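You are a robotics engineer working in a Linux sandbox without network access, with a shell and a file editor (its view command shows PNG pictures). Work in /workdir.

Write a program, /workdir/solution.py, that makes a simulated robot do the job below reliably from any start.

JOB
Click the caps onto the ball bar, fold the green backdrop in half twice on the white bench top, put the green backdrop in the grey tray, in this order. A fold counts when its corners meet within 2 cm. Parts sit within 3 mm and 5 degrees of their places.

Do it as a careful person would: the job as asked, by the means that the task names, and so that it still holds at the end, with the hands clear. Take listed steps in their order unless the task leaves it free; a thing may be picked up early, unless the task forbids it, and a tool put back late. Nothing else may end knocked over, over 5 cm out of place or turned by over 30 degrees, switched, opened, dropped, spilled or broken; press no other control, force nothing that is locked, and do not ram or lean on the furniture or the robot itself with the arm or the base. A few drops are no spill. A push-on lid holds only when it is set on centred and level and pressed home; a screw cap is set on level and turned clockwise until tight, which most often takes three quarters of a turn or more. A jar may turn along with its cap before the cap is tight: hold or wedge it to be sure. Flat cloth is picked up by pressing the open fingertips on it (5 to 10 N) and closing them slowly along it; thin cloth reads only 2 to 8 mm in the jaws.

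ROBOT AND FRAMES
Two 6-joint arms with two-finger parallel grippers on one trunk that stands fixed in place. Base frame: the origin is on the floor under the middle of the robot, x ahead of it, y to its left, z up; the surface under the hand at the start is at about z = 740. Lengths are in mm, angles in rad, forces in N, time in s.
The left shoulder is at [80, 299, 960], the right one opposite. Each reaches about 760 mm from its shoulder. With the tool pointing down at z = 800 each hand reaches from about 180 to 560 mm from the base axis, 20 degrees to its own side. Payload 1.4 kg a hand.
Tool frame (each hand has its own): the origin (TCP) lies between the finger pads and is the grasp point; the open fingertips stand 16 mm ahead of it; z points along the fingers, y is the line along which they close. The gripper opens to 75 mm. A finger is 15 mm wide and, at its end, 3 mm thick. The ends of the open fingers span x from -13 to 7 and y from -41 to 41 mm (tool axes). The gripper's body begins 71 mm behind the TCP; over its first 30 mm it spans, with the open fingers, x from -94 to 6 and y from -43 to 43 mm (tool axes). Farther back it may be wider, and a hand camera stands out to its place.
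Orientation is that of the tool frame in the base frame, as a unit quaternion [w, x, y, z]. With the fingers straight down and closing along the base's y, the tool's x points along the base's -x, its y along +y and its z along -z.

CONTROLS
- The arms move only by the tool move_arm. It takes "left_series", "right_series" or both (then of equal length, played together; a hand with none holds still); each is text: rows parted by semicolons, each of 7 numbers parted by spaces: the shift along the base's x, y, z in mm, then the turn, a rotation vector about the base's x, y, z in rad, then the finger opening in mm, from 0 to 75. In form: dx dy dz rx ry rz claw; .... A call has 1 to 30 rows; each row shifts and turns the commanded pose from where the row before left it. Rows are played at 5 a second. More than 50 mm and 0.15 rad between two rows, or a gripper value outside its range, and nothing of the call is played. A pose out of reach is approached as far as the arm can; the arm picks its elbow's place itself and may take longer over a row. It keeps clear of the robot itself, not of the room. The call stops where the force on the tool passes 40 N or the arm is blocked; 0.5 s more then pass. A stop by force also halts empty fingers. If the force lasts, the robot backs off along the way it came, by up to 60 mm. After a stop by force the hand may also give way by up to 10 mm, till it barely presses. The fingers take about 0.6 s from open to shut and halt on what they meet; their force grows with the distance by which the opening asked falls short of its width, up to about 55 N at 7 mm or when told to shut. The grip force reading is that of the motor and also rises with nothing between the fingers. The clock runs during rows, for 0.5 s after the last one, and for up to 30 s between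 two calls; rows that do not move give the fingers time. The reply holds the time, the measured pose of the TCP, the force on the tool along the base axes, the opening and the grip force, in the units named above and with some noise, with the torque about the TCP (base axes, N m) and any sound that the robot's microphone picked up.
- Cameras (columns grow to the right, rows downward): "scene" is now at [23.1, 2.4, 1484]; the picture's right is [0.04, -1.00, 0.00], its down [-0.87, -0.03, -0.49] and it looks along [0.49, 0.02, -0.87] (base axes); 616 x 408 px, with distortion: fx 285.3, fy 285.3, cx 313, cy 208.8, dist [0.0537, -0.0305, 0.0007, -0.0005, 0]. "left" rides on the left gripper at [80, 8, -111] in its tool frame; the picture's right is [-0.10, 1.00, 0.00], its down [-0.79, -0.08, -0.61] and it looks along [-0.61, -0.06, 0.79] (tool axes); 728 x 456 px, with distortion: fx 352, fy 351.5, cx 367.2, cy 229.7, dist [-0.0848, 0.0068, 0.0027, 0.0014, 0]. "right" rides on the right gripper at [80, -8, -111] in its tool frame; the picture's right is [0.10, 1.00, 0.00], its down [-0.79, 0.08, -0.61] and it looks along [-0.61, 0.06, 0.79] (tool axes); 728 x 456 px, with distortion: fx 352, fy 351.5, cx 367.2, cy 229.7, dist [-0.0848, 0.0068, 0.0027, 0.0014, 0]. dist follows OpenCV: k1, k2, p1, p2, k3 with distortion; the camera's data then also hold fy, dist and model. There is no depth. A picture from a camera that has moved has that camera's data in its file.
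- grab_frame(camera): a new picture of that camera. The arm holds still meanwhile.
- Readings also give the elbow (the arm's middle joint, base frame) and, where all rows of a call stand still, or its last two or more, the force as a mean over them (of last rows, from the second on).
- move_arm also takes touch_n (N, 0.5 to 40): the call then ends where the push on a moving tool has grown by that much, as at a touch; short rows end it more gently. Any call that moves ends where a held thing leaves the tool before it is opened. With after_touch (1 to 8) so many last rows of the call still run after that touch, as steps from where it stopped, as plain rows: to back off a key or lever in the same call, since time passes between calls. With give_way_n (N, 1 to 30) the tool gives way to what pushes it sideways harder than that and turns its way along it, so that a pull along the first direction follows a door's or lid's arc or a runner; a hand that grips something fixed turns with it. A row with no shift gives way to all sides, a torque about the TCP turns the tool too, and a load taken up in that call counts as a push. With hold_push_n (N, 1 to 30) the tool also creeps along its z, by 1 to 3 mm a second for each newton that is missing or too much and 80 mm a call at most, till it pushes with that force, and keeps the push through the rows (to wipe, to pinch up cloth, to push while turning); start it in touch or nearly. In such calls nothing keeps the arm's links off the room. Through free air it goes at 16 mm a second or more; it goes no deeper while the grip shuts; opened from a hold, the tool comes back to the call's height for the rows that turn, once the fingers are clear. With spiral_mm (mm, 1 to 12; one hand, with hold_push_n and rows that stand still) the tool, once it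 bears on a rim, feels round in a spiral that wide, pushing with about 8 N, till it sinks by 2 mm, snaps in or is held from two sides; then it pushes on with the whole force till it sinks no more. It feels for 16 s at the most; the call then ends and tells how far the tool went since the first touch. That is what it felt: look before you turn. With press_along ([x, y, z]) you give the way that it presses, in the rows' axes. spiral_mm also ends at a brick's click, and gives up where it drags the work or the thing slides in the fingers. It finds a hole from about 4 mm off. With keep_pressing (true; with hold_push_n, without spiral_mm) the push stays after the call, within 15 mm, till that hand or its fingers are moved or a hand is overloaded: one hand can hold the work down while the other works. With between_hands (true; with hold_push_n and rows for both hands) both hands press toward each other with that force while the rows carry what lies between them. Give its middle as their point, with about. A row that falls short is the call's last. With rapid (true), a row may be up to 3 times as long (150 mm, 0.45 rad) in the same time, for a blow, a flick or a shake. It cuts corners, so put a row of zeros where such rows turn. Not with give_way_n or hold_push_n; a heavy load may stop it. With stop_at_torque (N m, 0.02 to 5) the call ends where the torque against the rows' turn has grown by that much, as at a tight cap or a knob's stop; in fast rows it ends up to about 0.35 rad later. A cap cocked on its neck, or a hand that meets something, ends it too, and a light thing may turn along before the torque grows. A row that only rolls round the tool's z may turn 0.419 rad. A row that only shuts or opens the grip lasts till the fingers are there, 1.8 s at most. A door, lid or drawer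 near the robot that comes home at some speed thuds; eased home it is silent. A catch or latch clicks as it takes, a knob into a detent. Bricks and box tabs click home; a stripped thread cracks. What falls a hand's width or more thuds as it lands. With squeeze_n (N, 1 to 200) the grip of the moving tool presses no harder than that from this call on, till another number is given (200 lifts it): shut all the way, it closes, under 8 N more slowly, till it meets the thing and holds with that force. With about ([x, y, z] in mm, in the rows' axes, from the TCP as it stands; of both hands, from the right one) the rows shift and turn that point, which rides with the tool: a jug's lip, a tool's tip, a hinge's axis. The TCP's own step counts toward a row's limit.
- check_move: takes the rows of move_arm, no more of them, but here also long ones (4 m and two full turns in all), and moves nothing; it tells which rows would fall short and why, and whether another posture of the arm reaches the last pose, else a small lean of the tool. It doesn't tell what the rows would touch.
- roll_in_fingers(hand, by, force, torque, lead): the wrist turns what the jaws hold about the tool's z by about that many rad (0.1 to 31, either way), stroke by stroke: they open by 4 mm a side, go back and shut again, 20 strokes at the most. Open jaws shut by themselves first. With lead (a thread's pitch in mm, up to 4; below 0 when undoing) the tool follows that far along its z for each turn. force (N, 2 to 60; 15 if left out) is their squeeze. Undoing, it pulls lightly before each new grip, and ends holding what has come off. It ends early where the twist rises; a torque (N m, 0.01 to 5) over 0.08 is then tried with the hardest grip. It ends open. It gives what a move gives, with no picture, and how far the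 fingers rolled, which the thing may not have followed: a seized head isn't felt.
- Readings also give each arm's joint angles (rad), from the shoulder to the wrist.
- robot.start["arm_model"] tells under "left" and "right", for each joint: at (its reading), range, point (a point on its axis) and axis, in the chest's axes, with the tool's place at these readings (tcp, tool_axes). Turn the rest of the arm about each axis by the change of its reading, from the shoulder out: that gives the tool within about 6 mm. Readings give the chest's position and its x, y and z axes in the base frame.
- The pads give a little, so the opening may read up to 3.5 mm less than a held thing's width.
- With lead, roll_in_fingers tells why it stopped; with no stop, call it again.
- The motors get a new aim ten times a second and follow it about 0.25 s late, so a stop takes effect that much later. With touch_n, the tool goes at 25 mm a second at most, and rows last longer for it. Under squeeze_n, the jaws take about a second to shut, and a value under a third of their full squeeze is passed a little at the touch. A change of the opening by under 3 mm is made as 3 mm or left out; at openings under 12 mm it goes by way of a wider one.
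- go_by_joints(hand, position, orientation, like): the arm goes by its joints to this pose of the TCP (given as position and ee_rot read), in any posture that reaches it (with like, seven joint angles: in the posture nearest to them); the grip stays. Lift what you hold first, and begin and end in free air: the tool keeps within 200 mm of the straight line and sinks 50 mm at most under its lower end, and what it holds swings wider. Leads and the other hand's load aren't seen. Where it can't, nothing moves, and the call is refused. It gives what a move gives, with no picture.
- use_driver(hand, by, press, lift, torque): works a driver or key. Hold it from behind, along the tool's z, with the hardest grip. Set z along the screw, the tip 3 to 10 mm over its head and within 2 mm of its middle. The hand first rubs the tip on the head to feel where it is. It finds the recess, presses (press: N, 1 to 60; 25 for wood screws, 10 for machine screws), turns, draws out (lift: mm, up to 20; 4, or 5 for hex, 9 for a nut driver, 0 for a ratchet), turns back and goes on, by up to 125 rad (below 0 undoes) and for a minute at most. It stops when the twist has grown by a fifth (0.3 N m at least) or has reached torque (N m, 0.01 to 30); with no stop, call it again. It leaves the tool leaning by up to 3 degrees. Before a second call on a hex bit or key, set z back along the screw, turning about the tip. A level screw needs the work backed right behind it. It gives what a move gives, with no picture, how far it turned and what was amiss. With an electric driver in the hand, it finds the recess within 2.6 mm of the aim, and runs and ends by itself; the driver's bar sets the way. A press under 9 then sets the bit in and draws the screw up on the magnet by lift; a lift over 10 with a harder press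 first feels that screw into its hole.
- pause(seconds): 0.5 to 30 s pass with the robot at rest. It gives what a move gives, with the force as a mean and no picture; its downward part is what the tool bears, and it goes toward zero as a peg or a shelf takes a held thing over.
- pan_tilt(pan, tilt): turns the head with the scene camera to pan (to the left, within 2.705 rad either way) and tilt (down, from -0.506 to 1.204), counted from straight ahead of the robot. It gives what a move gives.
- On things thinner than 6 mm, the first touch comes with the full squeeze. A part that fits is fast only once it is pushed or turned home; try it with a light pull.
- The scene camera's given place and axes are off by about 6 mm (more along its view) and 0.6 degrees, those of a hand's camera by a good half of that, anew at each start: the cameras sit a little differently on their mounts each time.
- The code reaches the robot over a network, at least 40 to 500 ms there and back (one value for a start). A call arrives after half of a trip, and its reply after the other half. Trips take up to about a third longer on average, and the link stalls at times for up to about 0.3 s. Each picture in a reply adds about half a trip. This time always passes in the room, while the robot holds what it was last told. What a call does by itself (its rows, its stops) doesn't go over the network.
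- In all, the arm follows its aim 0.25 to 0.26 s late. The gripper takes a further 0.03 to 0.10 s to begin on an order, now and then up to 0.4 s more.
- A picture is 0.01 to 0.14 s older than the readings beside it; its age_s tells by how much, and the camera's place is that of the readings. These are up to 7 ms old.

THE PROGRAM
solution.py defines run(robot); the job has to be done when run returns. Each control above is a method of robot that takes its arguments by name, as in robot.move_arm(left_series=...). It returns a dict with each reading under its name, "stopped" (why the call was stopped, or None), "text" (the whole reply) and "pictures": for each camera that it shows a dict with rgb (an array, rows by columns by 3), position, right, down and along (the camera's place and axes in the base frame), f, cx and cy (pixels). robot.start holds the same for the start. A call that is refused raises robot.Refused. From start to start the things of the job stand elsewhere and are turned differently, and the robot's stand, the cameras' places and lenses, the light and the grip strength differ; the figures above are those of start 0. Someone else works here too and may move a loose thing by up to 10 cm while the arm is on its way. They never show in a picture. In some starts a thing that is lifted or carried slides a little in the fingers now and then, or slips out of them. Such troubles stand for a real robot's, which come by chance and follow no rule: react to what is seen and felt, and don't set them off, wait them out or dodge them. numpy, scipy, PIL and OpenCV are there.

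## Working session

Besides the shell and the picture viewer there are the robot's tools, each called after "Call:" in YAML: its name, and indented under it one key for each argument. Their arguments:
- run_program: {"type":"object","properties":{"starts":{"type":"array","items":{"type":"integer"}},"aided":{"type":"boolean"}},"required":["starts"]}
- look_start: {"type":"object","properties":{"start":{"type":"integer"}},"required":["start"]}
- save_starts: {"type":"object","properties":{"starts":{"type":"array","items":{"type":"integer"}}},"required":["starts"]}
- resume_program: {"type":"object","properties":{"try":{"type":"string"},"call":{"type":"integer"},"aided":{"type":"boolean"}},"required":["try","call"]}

Start 0 reads:
time: 0.0
left_position: [309.7, 292.9, 964.9]
left_ee_rot: [0.008, 0.003, 1.0, 0.006]
left_wrist_force: [0.6, 0.3, -0.2]
left_moment: [-0.02, -0.04, -0.02]
left_grip_width: 75.1
left_finger_force: 0.1
left_joint angles: [0.031, 0.07, 0.0, 1.81, 1.246, 1.583, 0.026]
left_elbow: [98.0, 299.0, 1222.9]
right_position: [270.3, 12.5, 967.7]
right_ee_rot: [-0.002, -0.01, 1.0, 0.012]
right_wrist_force: [-0.9, 0.2, 0.2]
right_moment: [0.06, -0.01, 0.02]
right_grip_width: 75.1
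right_finger_force: 0.1
right_joint angles: [0.881, 0.506, 0.0, 1.237, 1.382, 1.553, 0.86]
right_elbow: [154.1, -186.1, 1190.9]
chest position: [-0.0, 0.1, 960.0]
chest axes: [[1.0, -0.0002, 0.0], [0.0002, 1.0, 0.0], [0.0, 0.0, 1.0]]
head pan, tilt: [0.035, 1.054]
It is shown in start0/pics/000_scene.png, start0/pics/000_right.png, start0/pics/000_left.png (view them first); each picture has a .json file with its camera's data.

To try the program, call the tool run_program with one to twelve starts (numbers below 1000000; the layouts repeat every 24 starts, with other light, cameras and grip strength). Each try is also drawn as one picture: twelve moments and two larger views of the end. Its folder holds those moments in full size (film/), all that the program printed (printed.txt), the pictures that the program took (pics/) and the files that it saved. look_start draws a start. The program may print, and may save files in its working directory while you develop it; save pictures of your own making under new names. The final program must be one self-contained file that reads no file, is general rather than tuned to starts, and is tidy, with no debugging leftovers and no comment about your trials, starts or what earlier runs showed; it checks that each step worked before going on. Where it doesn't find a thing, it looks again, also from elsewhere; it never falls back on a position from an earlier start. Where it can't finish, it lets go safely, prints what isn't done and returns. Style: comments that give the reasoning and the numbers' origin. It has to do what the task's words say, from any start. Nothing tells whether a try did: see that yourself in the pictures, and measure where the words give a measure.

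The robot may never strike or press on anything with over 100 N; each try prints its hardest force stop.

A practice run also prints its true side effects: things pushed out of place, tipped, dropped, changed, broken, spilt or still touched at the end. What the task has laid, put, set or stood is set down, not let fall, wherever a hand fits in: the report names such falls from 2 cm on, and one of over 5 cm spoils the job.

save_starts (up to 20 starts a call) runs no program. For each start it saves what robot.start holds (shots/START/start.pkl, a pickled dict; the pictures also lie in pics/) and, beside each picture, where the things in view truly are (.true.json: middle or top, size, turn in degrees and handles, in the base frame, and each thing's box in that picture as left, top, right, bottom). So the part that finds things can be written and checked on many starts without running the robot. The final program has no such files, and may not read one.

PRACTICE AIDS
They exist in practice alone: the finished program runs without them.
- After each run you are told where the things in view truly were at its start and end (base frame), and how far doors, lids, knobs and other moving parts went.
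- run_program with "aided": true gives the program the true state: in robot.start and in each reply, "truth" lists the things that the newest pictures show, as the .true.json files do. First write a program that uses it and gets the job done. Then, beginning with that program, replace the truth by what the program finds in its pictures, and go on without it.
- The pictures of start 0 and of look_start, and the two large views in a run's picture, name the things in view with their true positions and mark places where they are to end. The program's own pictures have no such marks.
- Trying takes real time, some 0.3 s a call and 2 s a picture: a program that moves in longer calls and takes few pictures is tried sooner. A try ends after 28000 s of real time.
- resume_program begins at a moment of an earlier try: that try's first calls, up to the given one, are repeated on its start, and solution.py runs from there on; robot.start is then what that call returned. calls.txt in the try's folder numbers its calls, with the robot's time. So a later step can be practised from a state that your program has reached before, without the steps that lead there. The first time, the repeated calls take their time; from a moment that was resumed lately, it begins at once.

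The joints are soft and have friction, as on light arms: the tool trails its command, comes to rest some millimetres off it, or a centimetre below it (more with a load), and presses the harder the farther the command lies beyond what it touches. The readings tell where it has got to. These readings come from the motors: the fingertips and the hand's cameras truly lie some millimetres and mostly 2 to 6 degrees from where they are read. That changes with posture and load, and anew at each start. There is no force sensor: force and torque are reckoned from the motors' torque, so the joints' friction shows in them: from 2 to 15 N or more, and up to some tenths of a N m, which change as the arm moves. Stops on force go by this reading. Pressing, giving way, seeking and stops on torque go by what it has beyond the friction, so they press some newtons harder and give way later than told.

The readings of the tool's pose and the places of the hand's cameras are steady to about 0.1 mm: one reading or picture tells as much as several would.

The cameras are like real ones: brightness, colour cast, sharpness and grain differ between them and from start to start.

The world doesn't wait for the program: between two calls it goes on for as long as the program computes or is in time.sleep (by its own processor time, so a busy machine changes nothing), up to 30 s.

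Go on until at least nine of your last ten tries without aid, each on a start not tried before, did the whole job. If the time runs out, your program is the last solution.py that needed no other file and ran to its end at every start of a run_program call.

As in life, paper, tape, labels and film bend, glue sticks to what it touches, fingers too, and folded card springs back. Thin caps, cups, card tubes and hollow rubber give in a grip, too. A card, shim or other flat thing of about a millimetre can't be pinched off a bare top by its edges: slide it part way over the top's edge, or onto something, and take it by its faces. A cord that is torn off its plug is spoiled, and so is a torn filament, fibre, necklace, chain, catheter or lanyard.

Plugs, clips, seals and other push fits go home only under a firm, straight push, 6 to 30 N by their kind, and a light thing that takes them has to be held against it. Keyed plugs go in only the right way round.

```bash
cd /workdir; ls -laR . | head -60; cat start0/pics/*.json; nproc; free -g; python3 -c "import cv2, scipy, numpy; print(cv2.__version__, scipy.__version__, numpy.__version__)"
```

```text
.:
total 16
drwxr-xr-x  4 agent agent 4096 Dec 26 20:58 .
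drwxr-xr-x 22 root  root  4096 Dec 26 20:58 ..
drwxr-xr-x  2 agent agent 4096 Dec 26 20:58 pics
drwxr-xr-x  3 agent agent 4096 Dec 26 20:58 start0

./pics:
total 8
drwxr-xr-x 2 agent agent 4096 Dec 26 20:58 .
drwxr-xr-x 4 agent agent 4096 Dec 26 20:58 ..

./start0:
total 12
drwxr-xr-x 3 agent agent 4096 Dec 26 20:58 .
drwxr-xr-x 4 agent agent 4096 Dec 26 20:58 ..
drwxr-xr-x 2 agent agent 4096 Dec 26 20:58 pics

./start0/pics:
total 1152
drwxr-xr-x 2 agent agent   4096 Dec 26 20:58 .
drwxr-xr-x 3 agent agent   4096 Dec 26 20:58 ..
-rw-r--r-- 1 agent agent    275 Jan  1  1970 000_left.json
-rw-r--r-- 1 agent agent 369704 Jan  1  1970 000_left.png
-rw-r--r-- 1 agent agent    271 Jan  1  1970 000_right.json
-rw-r--r-- 1 agent agent 384208 Jan  1  1970 000_right.png
-rw-r--r-- 1 agent agent    271 Jan  1  1970 000_scene.json
-rw-r--r-- 1 agent agent 400075 Jan  1  1970 000_scene.png
{"position": [227.4, 299.8, 1074.6], "right": [0.1037, 0.9945, 0.0133], "down": [0.7765, -0.0893, 0.6237], "along": [0.6215, -0.0543, -0.7816], "f": 352.0, "cx": 367.2, "cy": 229.7, "fy": 351.5, "dist": [-0.0848, 0.0068, 0.0027, 0.0014, 0], "model": "radial", "age_s": 0.024}{"position": [189.9, 1.0, 1078.7], "right": [-0.1176, 0.9928, 0.0242], "down": [0.7866, 0.0783, 0.6124], "along": [0.6061, 0.091, -0.7902], "f": 352.0, "cx": 367.2, "cy": 229.7, "fy": 351.5, "dist": [-0.0848, 0.0068, 0.0027, 0.0014, 0], "model": "radial", "age_s": 0.018}{"position": [23.1, 2.4, 1484.0], "right": [0.035, -0.9994, 0.0], "down": [-0.8686, -0.0305, -0.4946], "along": [0.4943, 0.0173, -0.8691], "f": 285.3, "cx": 313.0, "cy": 208.8, "fy": 285.3, "dist": [0.0537, -0.0305, 0.0007, -0.0005, 0], "model": "radial", "age_s": 0.036}2
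               total        used        free      shared  buff/cache   available
Mem:               3           0           3           0           0           3
Swap:              0           0           0
4.12.0 1.16.1 2.3.5
```

View /workdir/start0/pics/000_scene.png

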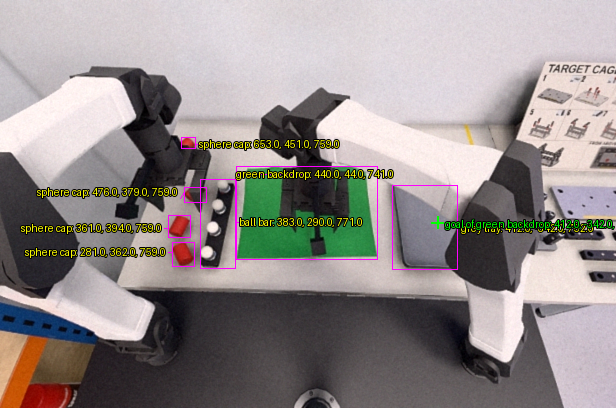

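View /workdir/start0/pics/000_right.png

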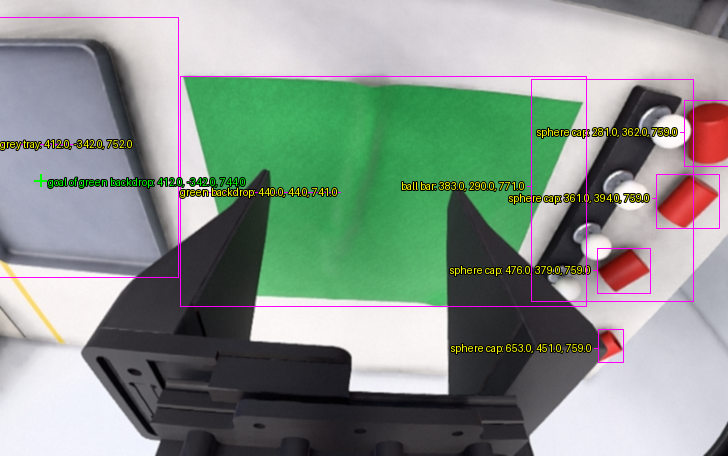

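View /workdir/start0/pics/000_left.png

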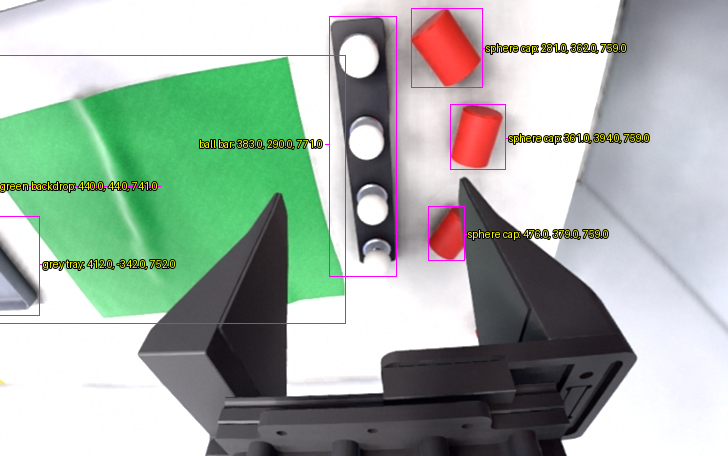

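Call:
save_starts:
  starts: [0,1,2,3,4,5,6,7,8,9,10,11,12,13,14,15,16,17,18,19]

```text
shots/0: start.pkl, pics/000_scene.true.json, pics/000_right.true.json, pics/000_left.true.json
shots/1: start.pkl, pics/000_scene.true.json, pics/000_right.true.json, pics/000_left.true.json
shots/2: start.pkl, pics/000_scene.true.json, pics/000_right.true.json, pics/000_left.true.json
shots/3: start.pkl, pics/000_scene.true.json, pics/000_right.true.json, pics/000_left.true.json
shots/4: start.pkl, pics/000_scene.true.json, pics/000_right.true.json, pics/000_left.true.json
shots/5: start.pkl, pics/000_scene.true.json, pics/000_right.true.json, pics/000_left.true.json
shots/6: start.pkl, pics/000_scene.true.json, pics/000_right.true.json, pics/000_left.true.json
shots/7: start.pkl, pics/000_scene.true.json, pics/000_right.true.json, pics/000_left.true.json
shots/8: start.pkl, pics/000_scene.true.json, pics/000_right.true.json, pics/000_left.true.json
shots/9: start.pkl, pics/000_scene.true.json, pics/000_right.true.json, pics/000_left.true.json
shots/10: start.pkl, pics/000_scene.true.json, pics/000_right.true.json, pics/000_left.true.json
shots/11: start.pkl, pics/000_scene.true.json, pics/000_right.true.json, pics/000_left.true.json
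shots/12: start.pkl, pics/000_scene.true.json, pics/000_right.true.json, pics/000_left.true.json
shots/13: start.pkl, pics/000_scene.true.json, pics/000_right.true.json, pics/000_left.true.json
shots/14: start.pkl, pics/000_scene.true.json, pics/000_right.true.json, pics/000_left.true.json
shots/15: start.pkl, pics/000_scene.true.json, pics/000_right.true.json, pics/000_left.true.json
shots/16: start.pkl, pics/000_scene.true.json, pics/000_right.true.json, pics/000_left.true.json
shots/17: start.pkl, pics/000_scene.true.json, pics/000_right.true.json, pics/000_left.true.json
shots/18: start.pkl, pics/000_scene.true.json, pics/000_right.true.json, pics/000_left.true.json
shots/19: start.pkl, pics/000_scene.true.json, pics/000_right.true.json, pics/000_left.true.json
```

Call:
look_start:
  start: 1

```text
time: 0.0
left_position: [281.8, 279.0, 1000.7]
left_ee_rot: [0.005, 0.002, 1.0, -0.001]
left_wrist_force: [-0.5, 0.6, -1.0]
left_moment: [0.0, 0.0, 0.01]
left_grip_width: 74.9
left_finger_force: 0.0
left_joint angles: [0.079, -0.03, 0.0, 1.772, 1.389, 1.569, 0.075]
left_elbow: [72.1, 299.0, 1224.0]
right_position: [269.3, -32.9, 966.2]
right_ee_rot: [0.002, -0.01, 1.0, 0.004]
right_wrist_force: [0.3, 0.0, -1.0]
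right_moment: [-0.02, -0.01, 0.05]
right_grip_width: 74.9
right_finger_force: 0.1
right_joint angles: [0.813, 0.367, 0.0, 1.442, 1.325, 1.569, 0.791]
right_elbow: [139.1, -216.9, 1206.1]
chest position: [0.0, 0.1, 960.0]
chest axes: [[1.0, -0.0002, 0.0], [0.0002, 1.0, 0.0], [0.0, 0.0, 1.0]]
head pan, tilt: [0.075, 1.023]
pictures: runs/002_start1/pics/000_scene.png, runs/002_start1/pics/000_right.png, runs/002_start1/pics/000_left.png
```

```bash
cd /workdir; ls -R shots/0 runs; cat shots/0/pics/000_scene.true.json; echo; python3 -c "
import pickle
s=pickle.load(open('shots/0/start.pkl','rb'))
for k,v in s.items():
    if k=='pictures':
        for c,p in v.items():
            print(c,{a:(b if a!='rgb' else b.shape) for a,b in p.items()})
    else: print(k,':',v)
"
```

```text
runs:
002_start1

runs/002_start1:
pics

runs/002_start1/pics:
000_left.json
000_left.png
000_right.json
000_right.png
000_scene.json
000_scene.png

shots/0:
pics
start.pkl

shots/0/pics:
000_left.json
000_left.png
000_left.true.json
000_right.json
000_right.png
000_right.true.json
000_scene.json
000_scene.png
000_scene.true.json
{"time_s": 0.0, "things": [{"name": "sphere cap", "centre": [653.0, 451.0, 759.0], "size": [38.0, 38.0, 50.0], "yaw": -31.0, "tilt": 90, "foot_top_z": [740.0, 778.0], "box": [181, 137, 195, 148]}, {"name": "sphere cap", "centre": [361.0, 394.0, 759.0], "size": [38.0, 38.0, 50.0], "yaw": 169.0, "tilt": 90, "foot_top_z": [740.0, 778.0], "box": [168, 215, 190, 237]}, {"name": "sphere cap", "centre": [281.0, 362.0, 759.0], "size": [38.0, 38.0, 50.0], "yaw": -144.0, "tilt": 90, "foot_top_z": [740.0, 778.0], "box": [172, 242, 194, 266]}, {"name": "sphere cap", "centre": [476.0, 379.0, 759.0], "size": [38.0, 38.0, 50.0], "yaw": 149.0, "tilt": 90, "foot_top_z": [740.0, 778.0],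 "box": [184, 187, 206, 202]}, {"name": "green backdrop", "centre": [440.0, 44.0, 741.0], "corners": [[604.0, -137.0, 741.0], [582.0, 241.0, 742.0], [278.0, 225.0, 741.0], [296.0, -154.0, 741.0]], "top_z": 752.0, "own_corners": [[278.0, 225.0, 741.0], [296.0, -154.0, 741.0], [604.0, -137.0, 741.0], [582.0, 241.0, 742.0]], "lies_open": 0.98, "box": [236, 166, 377, 259]}, {"name": "white bench top", "top": [498.0, -295.0, 740.0], "size": [1620.0, 590.0], "yaw": -90.0}, {"name": "tray", "top": [412.0, -342.0, 744.0], "size": [244.0, 284.0], "yaw": -90.0}, {"name": "ball bar", "centre": [383.0, 290.0, 771.0], "size": [44.0, 260.0, 62.0], "yaw": -90.0, "tilt": 0, "foot_top_z": [740.0, 802.0], "box": [200, 179, 235, 268]}, {"name": "grey tray", "centre": [412.0, -342.0, 752.0], "size": [250.0, 290.0, 25.0], "yaw": -90.0, "tilt": 0, "foot_top_z": [740.0, 765.0], "box": [392, 185, 457, 269]}]}
stopped : None
text : time: 0.0
left_position: [309.7, 292.9, 964.9]
left_ee_rot: [0.008, 0.003, 1.0, 0.006]
left_wrist_force: [0.6, 0.3, -0.2]
left_moment: [-0.02, -0.04, -0.02]
left_grip_width: 75.1
left_finger_force: 0.1
left_joint angles: [0.031, 0.07, 0.0, 1.81, 1.246, 1.583, 0.026]
left_elbow: [98.0, 299.0, 1222.9]
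right_position: [270.3, 12.5, 967.7]
right_ee_rot: [-0.002, -0.01, 1.0, 0.012]
right_wrist_force: [-0.9, 0.2, 0.2]
right_moment: [0.06, -0.01, 0.02]
right_grip_width: 75.1
right_finger_force: 0.1
right_joint angles: [0.881, 0.506, 0.0, 1.237, 1.382, 1.553, 0.86]
right_elbow: [154.1, -186.1, 1190.9]
chest position: [-0.0, 0.1, 960.0]
chest axes: [[1.0, -0.0002, 0.0], [0.0002, 1.0, 0.0], [0.0, 0.0, 1.0]]
head pan, tilt: [0.035, 1.054]
time : 0.0
left_position : [309.7, 292.9, 964.9]
left_ee_rot : [0.008, 0.003, 1.0, 0.006]
left_wrist_force : [0.6, 0.3, -0.2]
left_moment : [-0.02, -0.04, -0.02]
left_grip_width : 75.1
left_finger_force : 0.1
left_joint angles : [0.031, 0.07, 0.0, 1.81, 1.246, 1.583, 0.026]
left_elbow : [98.0, 299.0, 1222.9]
right_position : [270.3, 12.5, 967.7]
right_ee_rot : [-0.002, -0.01, 1.0, 0.012]
right_wrist_force : [-0.9, 0.2, 0.2]
right_moment : [0.06, -0.01, 0.02]
right_grip_width : 75.1
right_finger_force : 0.1
right_joint angles : [0.881, 0.506, 0.0, 1.237, 1.382, 1.553, 0.86]
right_elbow : [154.1, -186.1, 1190.9]
chest position : [-0.0, 0.1, 960.0]
chest axes : [[1.0, -0.0002, 0.0], [0.0002, 1.0, 0.0], [0.0, 0.0, 1.0]]
head pan, tilt : [0.035, 1.054]
scene {'position': array([  23.1,    2.4, 1484. ]), 'right': array([ 0.035 , -0.9994,  0.    ]), 'down': array([-0.8686, -0.0305, -0.4946]), 'along': array([ 0.4943,  0.0173, -0.8691]), 'f': 285.3, 'cx': 313.0, 'cy': 208.8, 'fy': 285.3, 'dist': array([ 0.0537, -0.0305,  0.0007, -0.0005,  0.    ]), 'model': 'radial', 'age_s': 0.036, 'rgb': (408, 616, 3)}
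right {'position': array([1.8990e+02, 1.0000e+00, 1.0787e+03]), 'right': array([-0.1176,  0.9928,  0.0242]), 'down': array([0.7866, 0.0783, 0.6124]), 'along': array([ 0.6061,  0.091 , -0.7902]), 'f': 352.0, 'cx': 367.2, 'cy': 229.7, 'fy': 351.5, 'dist': array([-0.0848,  0.0068,  0.0027,  0.0014,  0.    ]), 'model': 'radial', 'age_s': 0.018, 'rgb': (456, 728, 3)}
left {'position': array([ 227.4,  299.8, 1074.6]), 'right': array([0.1037, 0.9945, 0.0133]), 'down': array([ 0.7765, -0.0893,  0.6237]), 'along': array([ 0.6215, -0.0543, -0.7816]), 'f': 352.0, 'cx': 367.2, 'cy': 229.7, 'fy': 351.5, 'dist': array([-0.0848,  0.0068,  0.0027,  0.0014,  0.    ]), 'model': 'radial', 'age_s': 0.024, 'rgb': (456, 728, 3)}
arm_model : {'left': {'at': [0.03107, 0.06981, 0.0, 1.81043, 1.24669, 1.58284, 0.02548], 'range': [[-2.58309, 3.01942], [-1.53589, 2.05949], [0.0, 0.0], [0.03491, 3.05433], [-1.53589, 1.53589], [0.03491, 3.10669], [-2.05949, 2.05949]], 'point': [[60.0, 300.0, -40.9], [80.0, 299.4, 0.0], [80.0, 299.4, 0.0], [98.4, 298.8, 263.4], [349.9, 291.0, 245.9], [390.5, 289.7, 172.5], [351.5, 291.4, 136.6]], 'axis': [[0.0, 0.0, -1.0], [0.0311, 0.9995, 0.0], [0.0, 0.0, 0.0], [0.0311, 0.9995, 0.0], [0.0311, 0.9995, 0.0], [0.9994, -0.0311, 0.0148], [-0.0151, -0.0116, 0.9998]], 'slides': [False, False, False, False, False, False, False], 'tcp': [309.5, 293.1, 5.0], 'tool_axes': [[-0.9999, 0.0055, -0.0151], [0.0054, 0.9999, 0.0117], [0.0151, 0.0116, -0.9998]]}, 'right': {'at': [0.88209, 0.50684, 0.0, 1.23674, 1.38178, 1.55264, 0.86097], 'range': [[-2.58309, 3.01942], [-1.53589, 2.05949], [0.0, 0.0], [0.03491, 3.05433], [-1.53589, 1.53589], [0.03491, 3.10669], [-2.05949, 2.05949]], 'point': [[60.0, -300.0, -40.9], [72.7, -284.5, 0.0], [72.7, -284.5, 0.0], [154.2, -185.6, 230.8], [314.1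, 8.7, 247.8], [340.0, 40.1, 174.4], [314.7, 10.4, 138.5]], 'axis': [[0.0, 0.0, 1.0], [-0.772, 0.6356, 0.0], [0.0, 0.0, 0.0], [-0.772, 0.6356, 0.0], [-0.772, 0.6356, 0.0], [-0.6355, -0.7719, -0.0161], [-0.0038, 0.024, -0.9997]], 'slides': [False, False, False, False, False, False, False], 'tcp': [270.3, 12.7, 7.7], 'tool_axes': [[-0.9998, -0.0213, 0.0033], [-0.0212, 0.9995, 0.0241], [-0.0038, 0.024, -0.9997]]}}
```

Call:
save_starts:
  starts: [20,21,22,23]

```text
shots/20: start.pkl, pics/000_scene.true.json, pics/000_right.true.json, pics/000_left.true.json
shots/21: start.pkl, pics/000_scene.true.json, pics/000_right.true.json, pics/000_left.true.json
shots/22: start.pkl, pics/000_scene.true.json, pics/000_right.true.json, pics/000_left.true.json
shots/23: start.pkl, pics/000_scene.true.json, pics/000_right.true.json, pics/000_left.true.json
```

View /workdir/runs/002_start1/pics/000_scene.png

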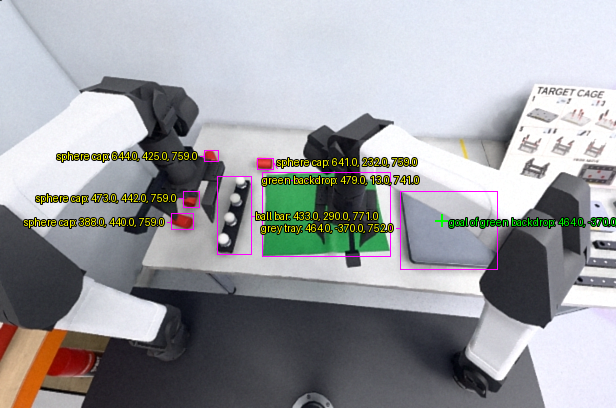

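```bash
cd /workdir; cat > tab.py <<'E'
import json,pickle,numpy as np
for s in range(24):
    th={}
    for c in ['scene','left','right']:
        for t in json.load(open(f'shots/{s}/pics/000_{c}.true.json'))['things']:
            th[(t['name'],tuple(t.get('centre',t.get('top'))))]=t
    st=pickle.load(open(f'shots/{s}/start.pkl','rb'))
    print('==',s,st['left_position'],st['right_position'],st['head pan, tilt'],st['chest position'])
    for (n,p),t in sorted(th.items()):
        if n=='tray':continue
        print('  ',n,p,t.get('size'),t.get('yaw'),t.get('tilt'),t.get('own_corners',''),t.get('top_z',''))
E
python3 tab.py
```

```text
== 0 [309.7, 292.9, 964.9] [270.3, 12.5, 967.7] [0.035, 1.054] [-0.0, 0.1, 960.0]
   ball bar (383.0, 290.0, 771.0) [44.0, 260.0, 62.0] -90.0 0  
   green backdrop (440.0, 44.0, 741.0) None None None [[278.0, 225.0, 741.0], [296.0, -154.0, 741.0], [604.0, -137.0, 741.0], [582.0, 241.0, 742.0]] 752.0
   grey tray (412.0, -342.0, 752.0) [250.0, 290.0, 25.0] -90.0 0  
   sphere cap (281.0, 362.0, 759.0) [38.0, 38.0, 50.0] -144.0 90  
   sphere cap (361.0, 394.0, 759.0) [38.0, 38.0, 50.0] 169.0 90  
   sphere cap (476.0, 379.0, 759.0) [38.0, 38.0, 50.0] 149.0 90  
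   sphere cap (653.0, 451.0, 759.0) [38.0, 38.0, 50.0] -31.0 90  
   white bench top (498.0, -295.0, 740.0) [1620.0, 590.0] -90.0 None  
== 1 [281.8, 279.0, 1000.7] [269.3, -32.9, 966.2] [0.075, 1.023] [0.0, 0.1, 960.0]
   ball bar (433.0, 290.0, 771.0) [44.0, 260.0, 62.0] -90.0 0  
   green backdrop (479.0, 13.0, 741.0) None None None [[302.0, 180.0, 741.0], [352.0, -196.0, 741.0], [657.0, -154.0, 741.0], [604.0, 221.0, 742.0]] 752.0
   grey tray (464.0, -370.0, 752.0) [250.0, 290.0, 25.0] -88.0 0  
   sphere cap (388.0, 440.0, 759.0) [38.0, 38.0, 50.0] -104.0 90  
   sphere cap (473.0, 442.0, 759.0) [38.0, 38.0, 50.0] -176.0 90  
   sphere cap (641.0, 232.0, 759.0) [38.0, 38.0, 50.0] 90.0 90  
   sphere cap (644.0, 425.0, 759.0) [38.0, 38.0, 50.0] -149.0 90  
   white bench top (548.0, -295.0, 740.0) [1620.0, 590.0] -90.0 None  
== 2 [281.8, 279.2, 994.8] [272.5, 22.7, 965.8] [0.173, 1.023] [0.0, 0.0, 960.1]
   ball bar (483.0, 340.0, 771.0) [44.0, 260.0, 62.0] -90.0 0  
   green backdrop (492.0, 82.0, 741.0) None None None [[313.0, 247.0, 741.0], [368.0, -129.0, 741.0], [673.0, -83.0, 741.0], [615.0, 291.0, 742.0]] 752.0
   sphere cap (444.0, 432.0, 759.0) [38.0, 38.0, 50.0] -157.0 90  
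   sphere cap (461.0, 504.0, 759.0) [38.0, 38.0, 50.0] 75.0 90  
   sphere cap (546.0, 408.0, 759.0) [38.0, 38.0, 50.0] -100.0 90  
   sphere cap (641.0, 464.0, 759.0) [38.0, 38.0, 50.0] -38.0 90  
   white bench top (598.0, -245.0, 740.0) [1620.0, 590.0] -90.0 None  
== 3 [307.3, 310.6, 964.9] [270.0, 8.6, 968.2] [0.185, 0.997] [0.2, 0.2, 959.9]
   ball bar (433.0, 390.0, 771.0) [44.0, 260.0, 62.0] -90.0 0  
   green backdrop (440.0, 135.0, 741.0) None None None [[278.0, 316.0, 741.0], [296.0, -63.0, 741.0], [604.0, -47.0, 741.0], [582.0, 331.0, 742.0]] 752.0
   grey tray (536.0, -239.0, 752.0) [250.0, 290.0, 25.0] -91.0 0  
   sphere cap (274.0, 516.0, 759.0) [38.0, 38.0, 50.0] 90.0 90  
   sphere cap (376.0, 471.0, 759.0) [38.0, 38.0, 50.0] 172.0 90  
   sphere cap (516.0, 562.0, 759.0) [38.0, 38.0, 50.0] -4.0 90  
   sphere cap (659.0, 474.0, 759.0) [38.0, 38.0, 50.0] 48.0 90  
   white bench top (548.0, -195.0, 740.0) [1620.0, 590.0] -90.0 None  
== 4 [281.3, 282.6, 964.9] [269.3, -11.6, 967.5] [0.045, 0.974] [-0.0, 0.0, 960.0]
   ball bar (483.0, 290.0, 771.0) [44.0, 260.0, 62.0] -90.0 0  
   green backdrop (551.0, 37.0, 741.0) None None None [[384.0, 213.0, 741.0], [413.0, -165.0, 741.0], [720.0, -139.0, 741.0], [687.0, 237.0, 742.0]] 752.0
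   sphere cap (381.0, 436.0, 759.0) [38.0, 38.0, 50.0] -113.0 90  
   sphere cap (459.0, 395.0, 759.0) [38.0, 38.0, 50.0] 19.0 90  
   sphere cap (662.0, 305.0, 759.0) [38.0, 38.0, 50.0] 58.0 90  
   sphere cap (773.0, 303.0, 759.0) [38.0, 38.0, 50.0] 151.0 90  
   white bench top (598.0, -295.0, 740.0) [1620.0, 590.0] -90.0 None  
== 5 [288.4, 271.6, 964.5] [272.7, 10.1, 965.8] [0.07, 1.068] [-0.1, -0.1, 960.0]
   ball bar (383.0, 290.0, 771.0) [44.0, 260.0, 62.0] -90.0 0  
   green backdrop (439.0, 30.0, 741.0) None None None [[249.0, 182.0, 741.0], [330.0, -189.0, 741.0], [631.0, -122.0, 741.0], [546.0, 247.0, 742.0]] 752.0
   sphere cap (272.0, 385.0, 759.0) [38.0, 38.0, 50.0] 87.0 90  
   sphere cap (363.0, 367.0, 759.0) [38.0, 38.0, 50.0] -75.0 90  
   sphere cap (395.0, 459.0, 759.0) [38.0, 38.0, 50.0] -61.0 90  
   sphere cap (568.0, 369.0, 759.0) [38.0, 38.0, 50.0] -92.0 90  
   white bench top (498.0, -295.0, 740.0) [1620.0, 590.0] -90.0 None  
== 6 [284.7, 277.3, 964.6] [272.3, -15.8, 967.0] [0.056, 1.042] [-0.2, -0.1, 960.0]
   ball bar (383.0, 290.0, 771.0) [44.0, 260.0, 62.0] -90.0 0  
   green backdrop (433.0, 23.0, 741.0) None None None [[256.0, 190.0, 741.0], [307.0, -187.0, 741.0], [612.0, -144.0, 741.0], [558.0, 231.0, 742.0]] 752.0
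   grey tray (404.0, -333.0, 752.0) [250.0, 290.0, 25.0] -86.0 0  
   sphere cap (237.0, 379.0, 759.0) [38.0, 38.0, 50.0] 15.0 90  
   sphere cap (308.0, 458.0, 759.0) [38.0, 38.0, 50.0] -95.0 90  
   sphere cap (537.0, 457.0, 759.0) [38.0, 38.0, 50.0] 102.0 90  
   sphere cap (675.0, 287.0, 759.0) [38.0, 38.0, 50.0] 16.0 90  
   white bench top (498.0, -295.0, 740.0) [1620.0, 590.0] -90.0 None  
== 7 [293.1, 266.4, 1032.0] [268.5, -32.9, 967.7] [0.014, 1.005] [0.1, 0.0, 960.0]
   ball bar (483.0, 290.0, 771.0) [44.0, 260.0, 62.0] -90.0 0  
   green backdrop (534.0, 26.0, 741.0) None None None [[373.0, 208.0, 741.0], [389.0, -171.0, 741.0], [697.0, -156.0, 741.0], [677.0, 222.0, 742.0]] 752.0
   sphere cap (369.0, 407.0, 759.0) [38.0, 38.0, 50.0] 150.0 90  
   sphere cap (475.0, 358.0, 759.0) [38.0, 38.0, 50.0] -75.0 90  
   sphere cap (601.0, 382.0, 759.0) [38.0, 38.0, 50.0] -87.0 90  
   sphere cap (671.0, 347.0, 759.0) [38.0, 38.0, 50.0] -40.0 90  
   white bench top (598.0, -295.0, 740.0) [1620.0, 590.0] -90.0 None  
== 8 [296.4, 150.2, 1003.2] [316.8, -106.7, 966.3] [-0.133, 0.881] [0.0, -0.0, 960.0]
   ball bar (533.0, 190.0, 771.0) [44.0, 260.0, 62.0] -90.0 0  
   green backdrop (544.0, -51.0, 741.0) None None None [[375.0, 124.0, 741.0], [408.0, -254.0, 741.0], [714.0, -226.0, 741.0], [679.0, 150.0, 742.0]] 752.0
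   sphere cap (396.0, 356.0, 759.0) [38.0, 38.0, 50.0] -61.0 90  
   sphere cap (517.0, 349.0, 759.0) [38.0, 38.0, 50.0] 155.0 90  
   sphere cap (564.0, 278.0, 759.0) [38.0, 38.0, 50.0] 156.0 90  
   sphere cap (723.0, 272.0, 759.0) [38.0, 38.0, 50.0] 1.0 90  
   white bench top (648.0, -395.0, 740.0) [1620.0, 590.0] -90.0 None  
== 9 [291.0, 362.2, 964.4] [270.7, 25.2, 967.7] [0.117, 1.023] [-0.2, 0.1, 960.0]
   ball bar (433.0, 340.0, 771.0) [44.0, 260.0, 62.0] -90.0 0  
   green backdrop (524.0, 84.0, 741.0) None None None [[344.0, 247.0, 741.0], [402.0, -128.0, 741.0], [706.0, -79.0, 741.0], [645.0, 294.0, 742.0]] 752.0
   sphere cap (327.0, 423.0, 759.0) [38.0, 38.0, 50.0] 62.0 90  
   sphere cap (410.0, 474.0, 759.0) [38.0, 38.0, 50.0] -73.0 90  
   sphere cap (479.0, 461.0, 759.0) [38.0, 38.0, 50.0] -106.0 90  
   sphere cap (641.0, 430.0, 759.0) [38.0, 38.0, 50.0] 80.0 90  
   white bench top (548.0, -245.0, 740.0) [1620.0, 590.0] -90.0 None  
== 10 [320.9, 312.4, 1015.8] [272.2, 25.1, 966.5] [0.072, 1.059] [-0.0, 0.0, 959.9]
   ball bar (383.0, 290.0, 771.0) [44.0, 260.0, 62.0] -90.0 0  
   green backdrop (444.0, 21.0, 741.0) None None None [[277.0, 197.0, 741.0], [306.0, -181.0, 741.0], [613.0, -156.0, 741.0], [580.0, 221.0, 742.0]] 752.0
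   sphere cap (248.0, 357.0, 759.0) [38.0, 38.0, 50.0] 78.0 90  
   sphere cap (350.0, 429.0, 759.0) [38.0, 38.0, 50.0] 177.0 90  
   sphere cap (408.0, 371.0, 759.0) [38.0, 38.0, 50.0] -10.0 90  
   sphere cap (613.0, 347.0, 759.0) [38.0, 38.0, 50.0] -86.0 90  
   white bench top (498.0, -295.0, 740.0) [1620.0, 590.0] -90.0 None  
== 11 [282.8, 175.4, 1023.4] [271.3, -55.4, 965.5] [-0.077, 0.969] [-0.0, -0.0, 960.0]
   ball bar (533.0, 240.0, 771.0) [44.0, 260.0, 62.0] -90.0 0  
   green backdrop (582.0, -9.0, 741.0) None None None [[406.0, 158.0, 741.0], [455.0, -218.0, 741.0], [760.0, -177.0, 741.0], [708.0, 198.0, 742.0]] 752.0
   sphere cap (432.0, 317.0, 759.0) [38.0, 38.0, 50.0] 64.0 90  
   sphere cap (506.0, 302.0, 765.0) [38.0, 38.0, 50.0] -75.0 0  
   sphere cap (517.0, 391.0, 759.0) [38.0, 38.0, 50.0] 7.0 90  
   sphere cap (701.0, 381.0, 759.0) [38.0, 38.0, 50.0] -8.0 90  
   white bench top (648.0, -345.0, 740.0) [1620.0, 590.0] -90.0 None  
== 12 [295.9, 349.3, 995.3] [269.4, -9.9, 967.4] [0.093, 1.026] [0.0, -0.1, 960.0]
   ball bar (433.0, 340.0, 771.0) [44.0, 260.0, 62.0] -90.0 0  
   green backdrop (441.0, 65.0, 741.0) None None None [[277.0, 244.0, 741.0], [300.0, -135.0, 741.0], [607.0, -114.0, 741.0], [581.0, 263.0, 742.0]] 752.0
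   sphere cap (311.0, 491.0, 759.0) [38.0, 38.0, 50.0] -34.0 90  
   sphere cap (403.0, 431.0, 759.0) [38.0, 38.0, 50.0] -46.0 90  
   sphere cap (412.0, 504.0, 759.0) [38.0, 38.0, 50.0] -173.0 90  
   sphere cap (715.0, 315.0, 759.0) [38.0, 38.0, 50.0] 50.0 90  
   white bench top (548.0, -245.0, 740.0) [1620.0, 590.0] -90.0 None  
== 13 [268.9, 290.9, 990.5] [272.6, -24.9, 966.8] [0.007, 0.967] [0.4, 0.0, 960.0]
   ball bar (483.0, 290.0, 771.0) [44.0, 260.0, 62.0] -90.0 0  
   green backdrop (499.0, 43.0, 741.0) None None None [[338.0, 225.0, 741.0], [354.0, -154.0, 741.0], [662.0, -140.0, 741.0], [642.0, 238.0, 742.0]] 752.0
   grey tray (487.0, -348.0, 752.0) [250.0, 290.0, 25.0] -90.0 0  
   sphere cap (340.0, 428.0, 759.0) [38.0, 38.0, 50.0] 155.0 90  
   sphere cap (421.0, 440.0, 759.0) [38.0, 38.0, 50.0] 102.0 90  
   sphere cap (630.0, 377.0, 759.0) [38.0, 38.0, 50.0] 15.0 90  
   sphere cap (780.0, 318.0, 759.0) [38.0, 38.0, 50.0] 35.0 90  
   white bench top (598.0, -295.0, 740.0) [1620.0, 590.0] -90.0 None  
== 14 [297.6, 373.9, 1003.9] [273.1, -16.3, 966.7] [0.098, 0.984] [0.1, -0.1, 960.0]
   ball bar (483.0, 340.0, 771.0) [44.0, 260.0, 62.0] -90.0 0  
   green backdrop (552.0, 63.0, 741.0) None None None [[372.0, 226.0, 741.0], [430.0, -149.0, 741.0], [734.0, -100.0, 741.0], [673.0, 273.0, 742.0]] 752.0
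   grey tray (507.0, -312.0, 752.0) [250.0, 290.0, 25.0] -95.0 0  
   sphere cap (348.0, 418.0, 759.0) [38.0, 38.0, 50.0] 40.0 90  
   sphere cap (434.0, 502.0, 759.0) [38.0, 38.0, 50.0] 154.0 90  
   sphere cap (507.0, 416.0, 759.0) [38.0, 38.0, 50.0] -142.0 90  
   sphere cap (647.0, 445.0, 759.0) [38.0, 38.0, 50.0] -14.0 90  
   white bench top (598.0, -245.0, 740.0) [1620.0, 590.0] -90.0 None  
== 15 [317.4, 241.6, 1029.4] [269.6, -11.0, 967.5] [0.068, 0.969] [0.0, -0.1, 959.9]
   ball bar (483.0, 290.0, 771.0) [44.0, 260.0, 62.0] -90.0 0  
   green backdrop (533.0, 34.0, 741.0) None None None [[368.0, 212.0, 741.0], [393.0, -166.0, 741.0], [700.0, -145.0, 741.0], [672.0, 233.0, 742.0]] 752.0
   sphere cap (350.0, 372.0, 759.0) [38.0, 38.0, 50.0] -45.0 90  
   sphere cap (447.0, 442.0, 759.0) [38.0, 38.0, 50.0] 16.0 90  
   sphere cap (578.0, 387.0, 759.0) [38.0, 38.0, 50.0] 165.0 90  
   sphere cap (781.0, 329.0, 759.0) [38.0, 38.0, 50.0] -118.0 90  
   white bench top (598.0, -295.0, 740.0) [1620.0, 590.0] -90.0 None  
== 16 [324.7, 422.2, 999.7] [272.0, 22.3, 967.2] [0.101, 1.004] [0.0, 0.0, 960.1]
   ball bar (483.0, 340.0, 771.0) [44.0, 260.0, 62.0] -90.0 0  
   green backdrop (504.0, 84.0, 741.0) None None None [[342.0, 265.0, 741.0], [361.0, -114.0, 741.0], [668.0, -97.0, 741.0], [646.0, 281.0, 742.0]] 752.0
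   sphere cap (387.0, 483.0, 759.0) [38.0, 38.0, 50.0] 9.0 90  
   sphere cap (443.0, 409.0, 759.0) [38.0, 38.0, 50.0] 5.0 90  
   sphere cap (461.0, 491.0, 759.0) [38.0, 38.0, 50.0] -159.0 90  
   sphere cap (593.0, 415.0, 759.0) [38.0, 38.0, 50.0] 107.0 90  
   white bench top (598.0, -245.0, 740.0) [1620.0, 590.0] -90.0 None  
== 17 [300.7, 430.6, 1020.4] [267.9, 29.7, 967.7] [0.14, 1.115] [0.1, 0.1, 960.0]
   ball bar (383.0, 340.0, 771.0) [44.0, 260.0, 62.0] -90.0 0  
   green backdrop (439.0, 61.0, 741.0) None None None [[267.0, 233.0, 741.0], [306.0, -145.0, 741.0], [612.0, -111.0, 741.0], [570.0, 265.0, 742.0]] 752.0
   grey tray (390.0, -287.0, 752.0) [250.0, 290.0, 25.0] -96.0 0  
   sphere cap (333.0, 426.0, 759.0) [38.0, 38.0, 50.0] -16.0 90  
   sphere cap (365.0, 503.0, 759.0) [38.0, 38.0, 50.0] -76.0 90  
   sphere cap (437.0, 438.0, 759.0) [38.0, 38.0, 50.0] -80.0 90  
   sphere cap (508.0, 433.0, 759.0) [38.0, 38.0, 50.0] -56.0 90  
   white bench top (498.0, -245.0, 740.0) [1620.0, 590.0] -90.0 None  
== 18 [257.7, 303.6, 1019.0] [266.9, 36.5, 967.9] [0.159, 0.986] [0.1, -0.1, 960.0]
   ball bar (483.0, 390.0, 771.0) [44.0, 260.0, 62.0] -90.0 0  
   green backdrop (544.0, 105.0, 741.0) None None None [[374.0, 279.0, 741.0], [409.0, -99.0, 741.0], [715.0, -69.0, 741.0], [677.0, 307.0, 742.0]] 752.0
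   sphere cap (361.0, 476.0, 759.0) [38.0, 38.0, 50.0] -163.0 90  
   sphere cap (412.0, 550.0, 759.0) [38.0, 38.0, 50.0] -141.0 90  
   sphere cap (460.0, 465.0, 759.0) [38.0, 38.0, 50.0] -28.0 90  
   sphere cap (566.0, 517.0, 759.0) [38.0, 38.0, 50.0] -25.0 90  
   white bench top (598.0, -195.0, 740.0) [1620.0, 590.0] -90.0 None  
== 19 [313.2, 320.4, 965.3] [270.0, -6.1, 967.7] [-0.026, 1.066] [0.1, 0.1, 960.0]
   ball bar (433.0, 290.0, 771.0) [44.0, 260.0, 62.0] -90.0 0  
   green backdrop (486.0, 23.0, 741.0) None None None [[292.0, 169.0, 741.0], [384.0, -199.0, 741.0], [682.0, -123.0, 741.0], [587.0, 243.0, 742.0]] 752.0
   sphere cap (404.0, 438.0, 759.0) [38.0, 38.0, 50.0] 81.0 90  
   sphere cap (535.0, 361.0, 759.0) [38.0, 38.0, 50.0] -132.0 90  
   sphere cap (561.0, 446.0, 759.0) [38.0, 38.0, 50.0] 6.0 90  
   sphere cap (676.0, 289.0, 759.0) [38.0, 38.0, 50.0] -82.0 90  
   white bench top (548.0, -295.0, 740.0) [1620.0, 590.0] -90.0 None  
== 20 [305.3, 296.1, 1013.5] [269.7, -5.1, 967.0] [0.063, 1.038] [-0.0, 0.0, 960.0]
   ball bar (433.0, 290.0, 771.0) [44.0, 260.0, 62.0] -90.0 0  
   green backdrop (529.0, 22.0, 741.0) None None None [[353.0, 189.0, 741.0], [402.0, -187.0, 741.0], [707.0, -145.0, 741.0], [654.0, 229.0, 742.0]] 752.0
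   sphere cap (320.0, 382.0, 759.0) [38.0, 38.0, 50.0] -110.0 90  
   sphere cap (403.0, 364.0, 759.0) [38.0, 38.0, 50.0] -147.0 90  
   sphere cap (496.0, 410.0, 759.0) [38.0, 38.0, 50.0] -72.0 90  
   sphere cap (569.0, 369.0, 759.0) [38.0, 38.0, 50.0] 33.0 90  
   white bench top (548.0, -295.0, 740.0) [1620.0, 590.0] -90.0 None  
== 21 [334.6, 375.6, 966.3] [270.0, 13.2, 968.0] [0.101, 1.009] [-0.0, 0.1, 960.1]
   ball bar (483.0, 340.0, 771.0) [44.0, 260.0, 62.0] -90.0 0  
   green backdrop (548.0, 82.0, 741.0) None None None [[397.0, 273.0, 741.0], [393.0, -107.0, 741.0], [701.0, -109.0, 741.0], [702.0, 269.0, 742.0]] 752.0
   red reject bin (60.0, 711.0, 1010.0) [150.0, 235.0, 125.0] 0.0 0  
   sphere cap (370.0, 455.0, 759.0) [38.0, 38.0, 50.0] -120.0 90  
   sphere cap (451.0, 467.0, 759.0) [38.0, 38.0, 50.0] 89.0 90  
   sphere cap (574.0, 498.0, 759.0) [38.0, 38.0, 50.0] 10.0 90  
   sphere cap (619.0, 414.0, 759.0) [38.0, 38.0, 50.0] 10.0 90  
   white bench top (598.0, -245.0, 740.0) [1620.0, 590.0] -90.0 None  
== 22 [305.9, 253.8, 965.0] [269.0, -27.1, 967.2] [-0.028, 1.031] [0.1, 0.1, 960.0]
   ball bar (483.0, 290.0, 771.0) [44.0, 260.0, 62.0] -90.0 0  
   green backdrop (540.0, 39.0, 741.0) None None None [[379.0, 221.0, 741.0], [396.0, -159.0, 741.0], [703.0, -143.0, 741.0], [683.0, 235.0, 742.0]] 752.0
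   sphere cap (398.0, 358.0, 759.0) [38.0, 38.0, 50.0] -22.0 90  
   sphere cap (519.0, 467.0, 759.0) [38.0, 38.0, 50.0] 0.0 90  
   sphere cap (537.0, 354.0, 759.0) [38.0, 38.0, 50.0] -4.0 90  
   sphere cap (747.0, 352.0, 759.0) [38.0, 38.0, 50.0] 144.0 90  
   white bench top (598.0, -295.0, 740.0) [1620.0, 590.0] -90.0 None  
== 23 [292.8, 267.1, 965.3] [272.2, 8.9, 966.6] [0.068, 1.044] [0.0, 0.2, 959.9]
   ball bar (483.0, 290.0, 771.0) [44.0, 260.0, 62.0] -90.0 0  
   green backdrop (485.0, 37.0, 741.0) None None None [[307.0, 203.0, 741.0], [360.0, -173.0, 741.0], [665.0, -129.0, 741.0], [609.0, 245.0, 742.0]] 752.0
   sphere cap (336.0, 365.0, 759.0) [38.0, 38.0, 50.0] 175.0 90  
   sphere cap (380.0, 443.0, 759.0) [38.0, 38.0, 50.0] 52.0 90  
   sphere cap (415.0, 368.0, 759.0) [38.0, 38.0, 50.0] -154.0 90  
   sphere cap (703.0, 337.0, 759.0) [38.0, 38.0, 50.0] 179.0 90  
   white bench top (598.0, -295.0, 740.0) [1620.0, 590.0] -90.0 None  
```

```bash
cd /workdir; cat > mont.py <<'E'
import sys,cv2,numpy as np
def mont(files,out,cols,scale=1.0,labels=None):
    ims=[cv2.imread(f) if isinstance(f,str) else f for f in files]
    h=max(i.shape[0] for i in ims);w=max(i.shape[1] for i in ims)
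    rows=(len(ims)+cols-1)//cols
    M=np.zeros((rows*h,cols*w,3),np.uint8)
    for k,i in enumerate(ims):
        i=i.copy()
        lab=labels[k] if labels else (files[k].split('/')[-1] if isinstance(files[k],str) else str(k))
        cv2.putText(i,lab,(5,18),0,0.55,(0,255,255),2)
        M[k//cols*h:k//cols*h+i.shape[0],k%cols*w:k%cols*w+i.shape[1]]=i
    if scale!=1:M=cv2.resize(M,None,fx=scale,fy=scale,interpolation=cv2.INTER_AREA if scale<1 else cv2.INTER_CUBIC)
    cv2.imwrite(out,M)
if __name__=='__main__':
    mont(sys.argv[4:],sys.argv[1],int(sys.argv[2]),float(sys.argv[3]))
E
mkdir -p v; python3 -c "
from mont import *
mont([f'shots/{s}/pics/000_scene.png' for s in range(12)],'v/a.png',3,1.0,[str(s) for s in range(12)])
mont([f'shots/{s}/pics/000_scene.png' for s in range(12,24)],'v/b.png',3,1.0,[str(s) for s in range(12,24)])
mont([f'shots/{s}/pics/000_left.png' for s in range(12)],'v/c.png',3,0.9,[str(s) for s in range(12)])
"
```

```text
(no output)
```

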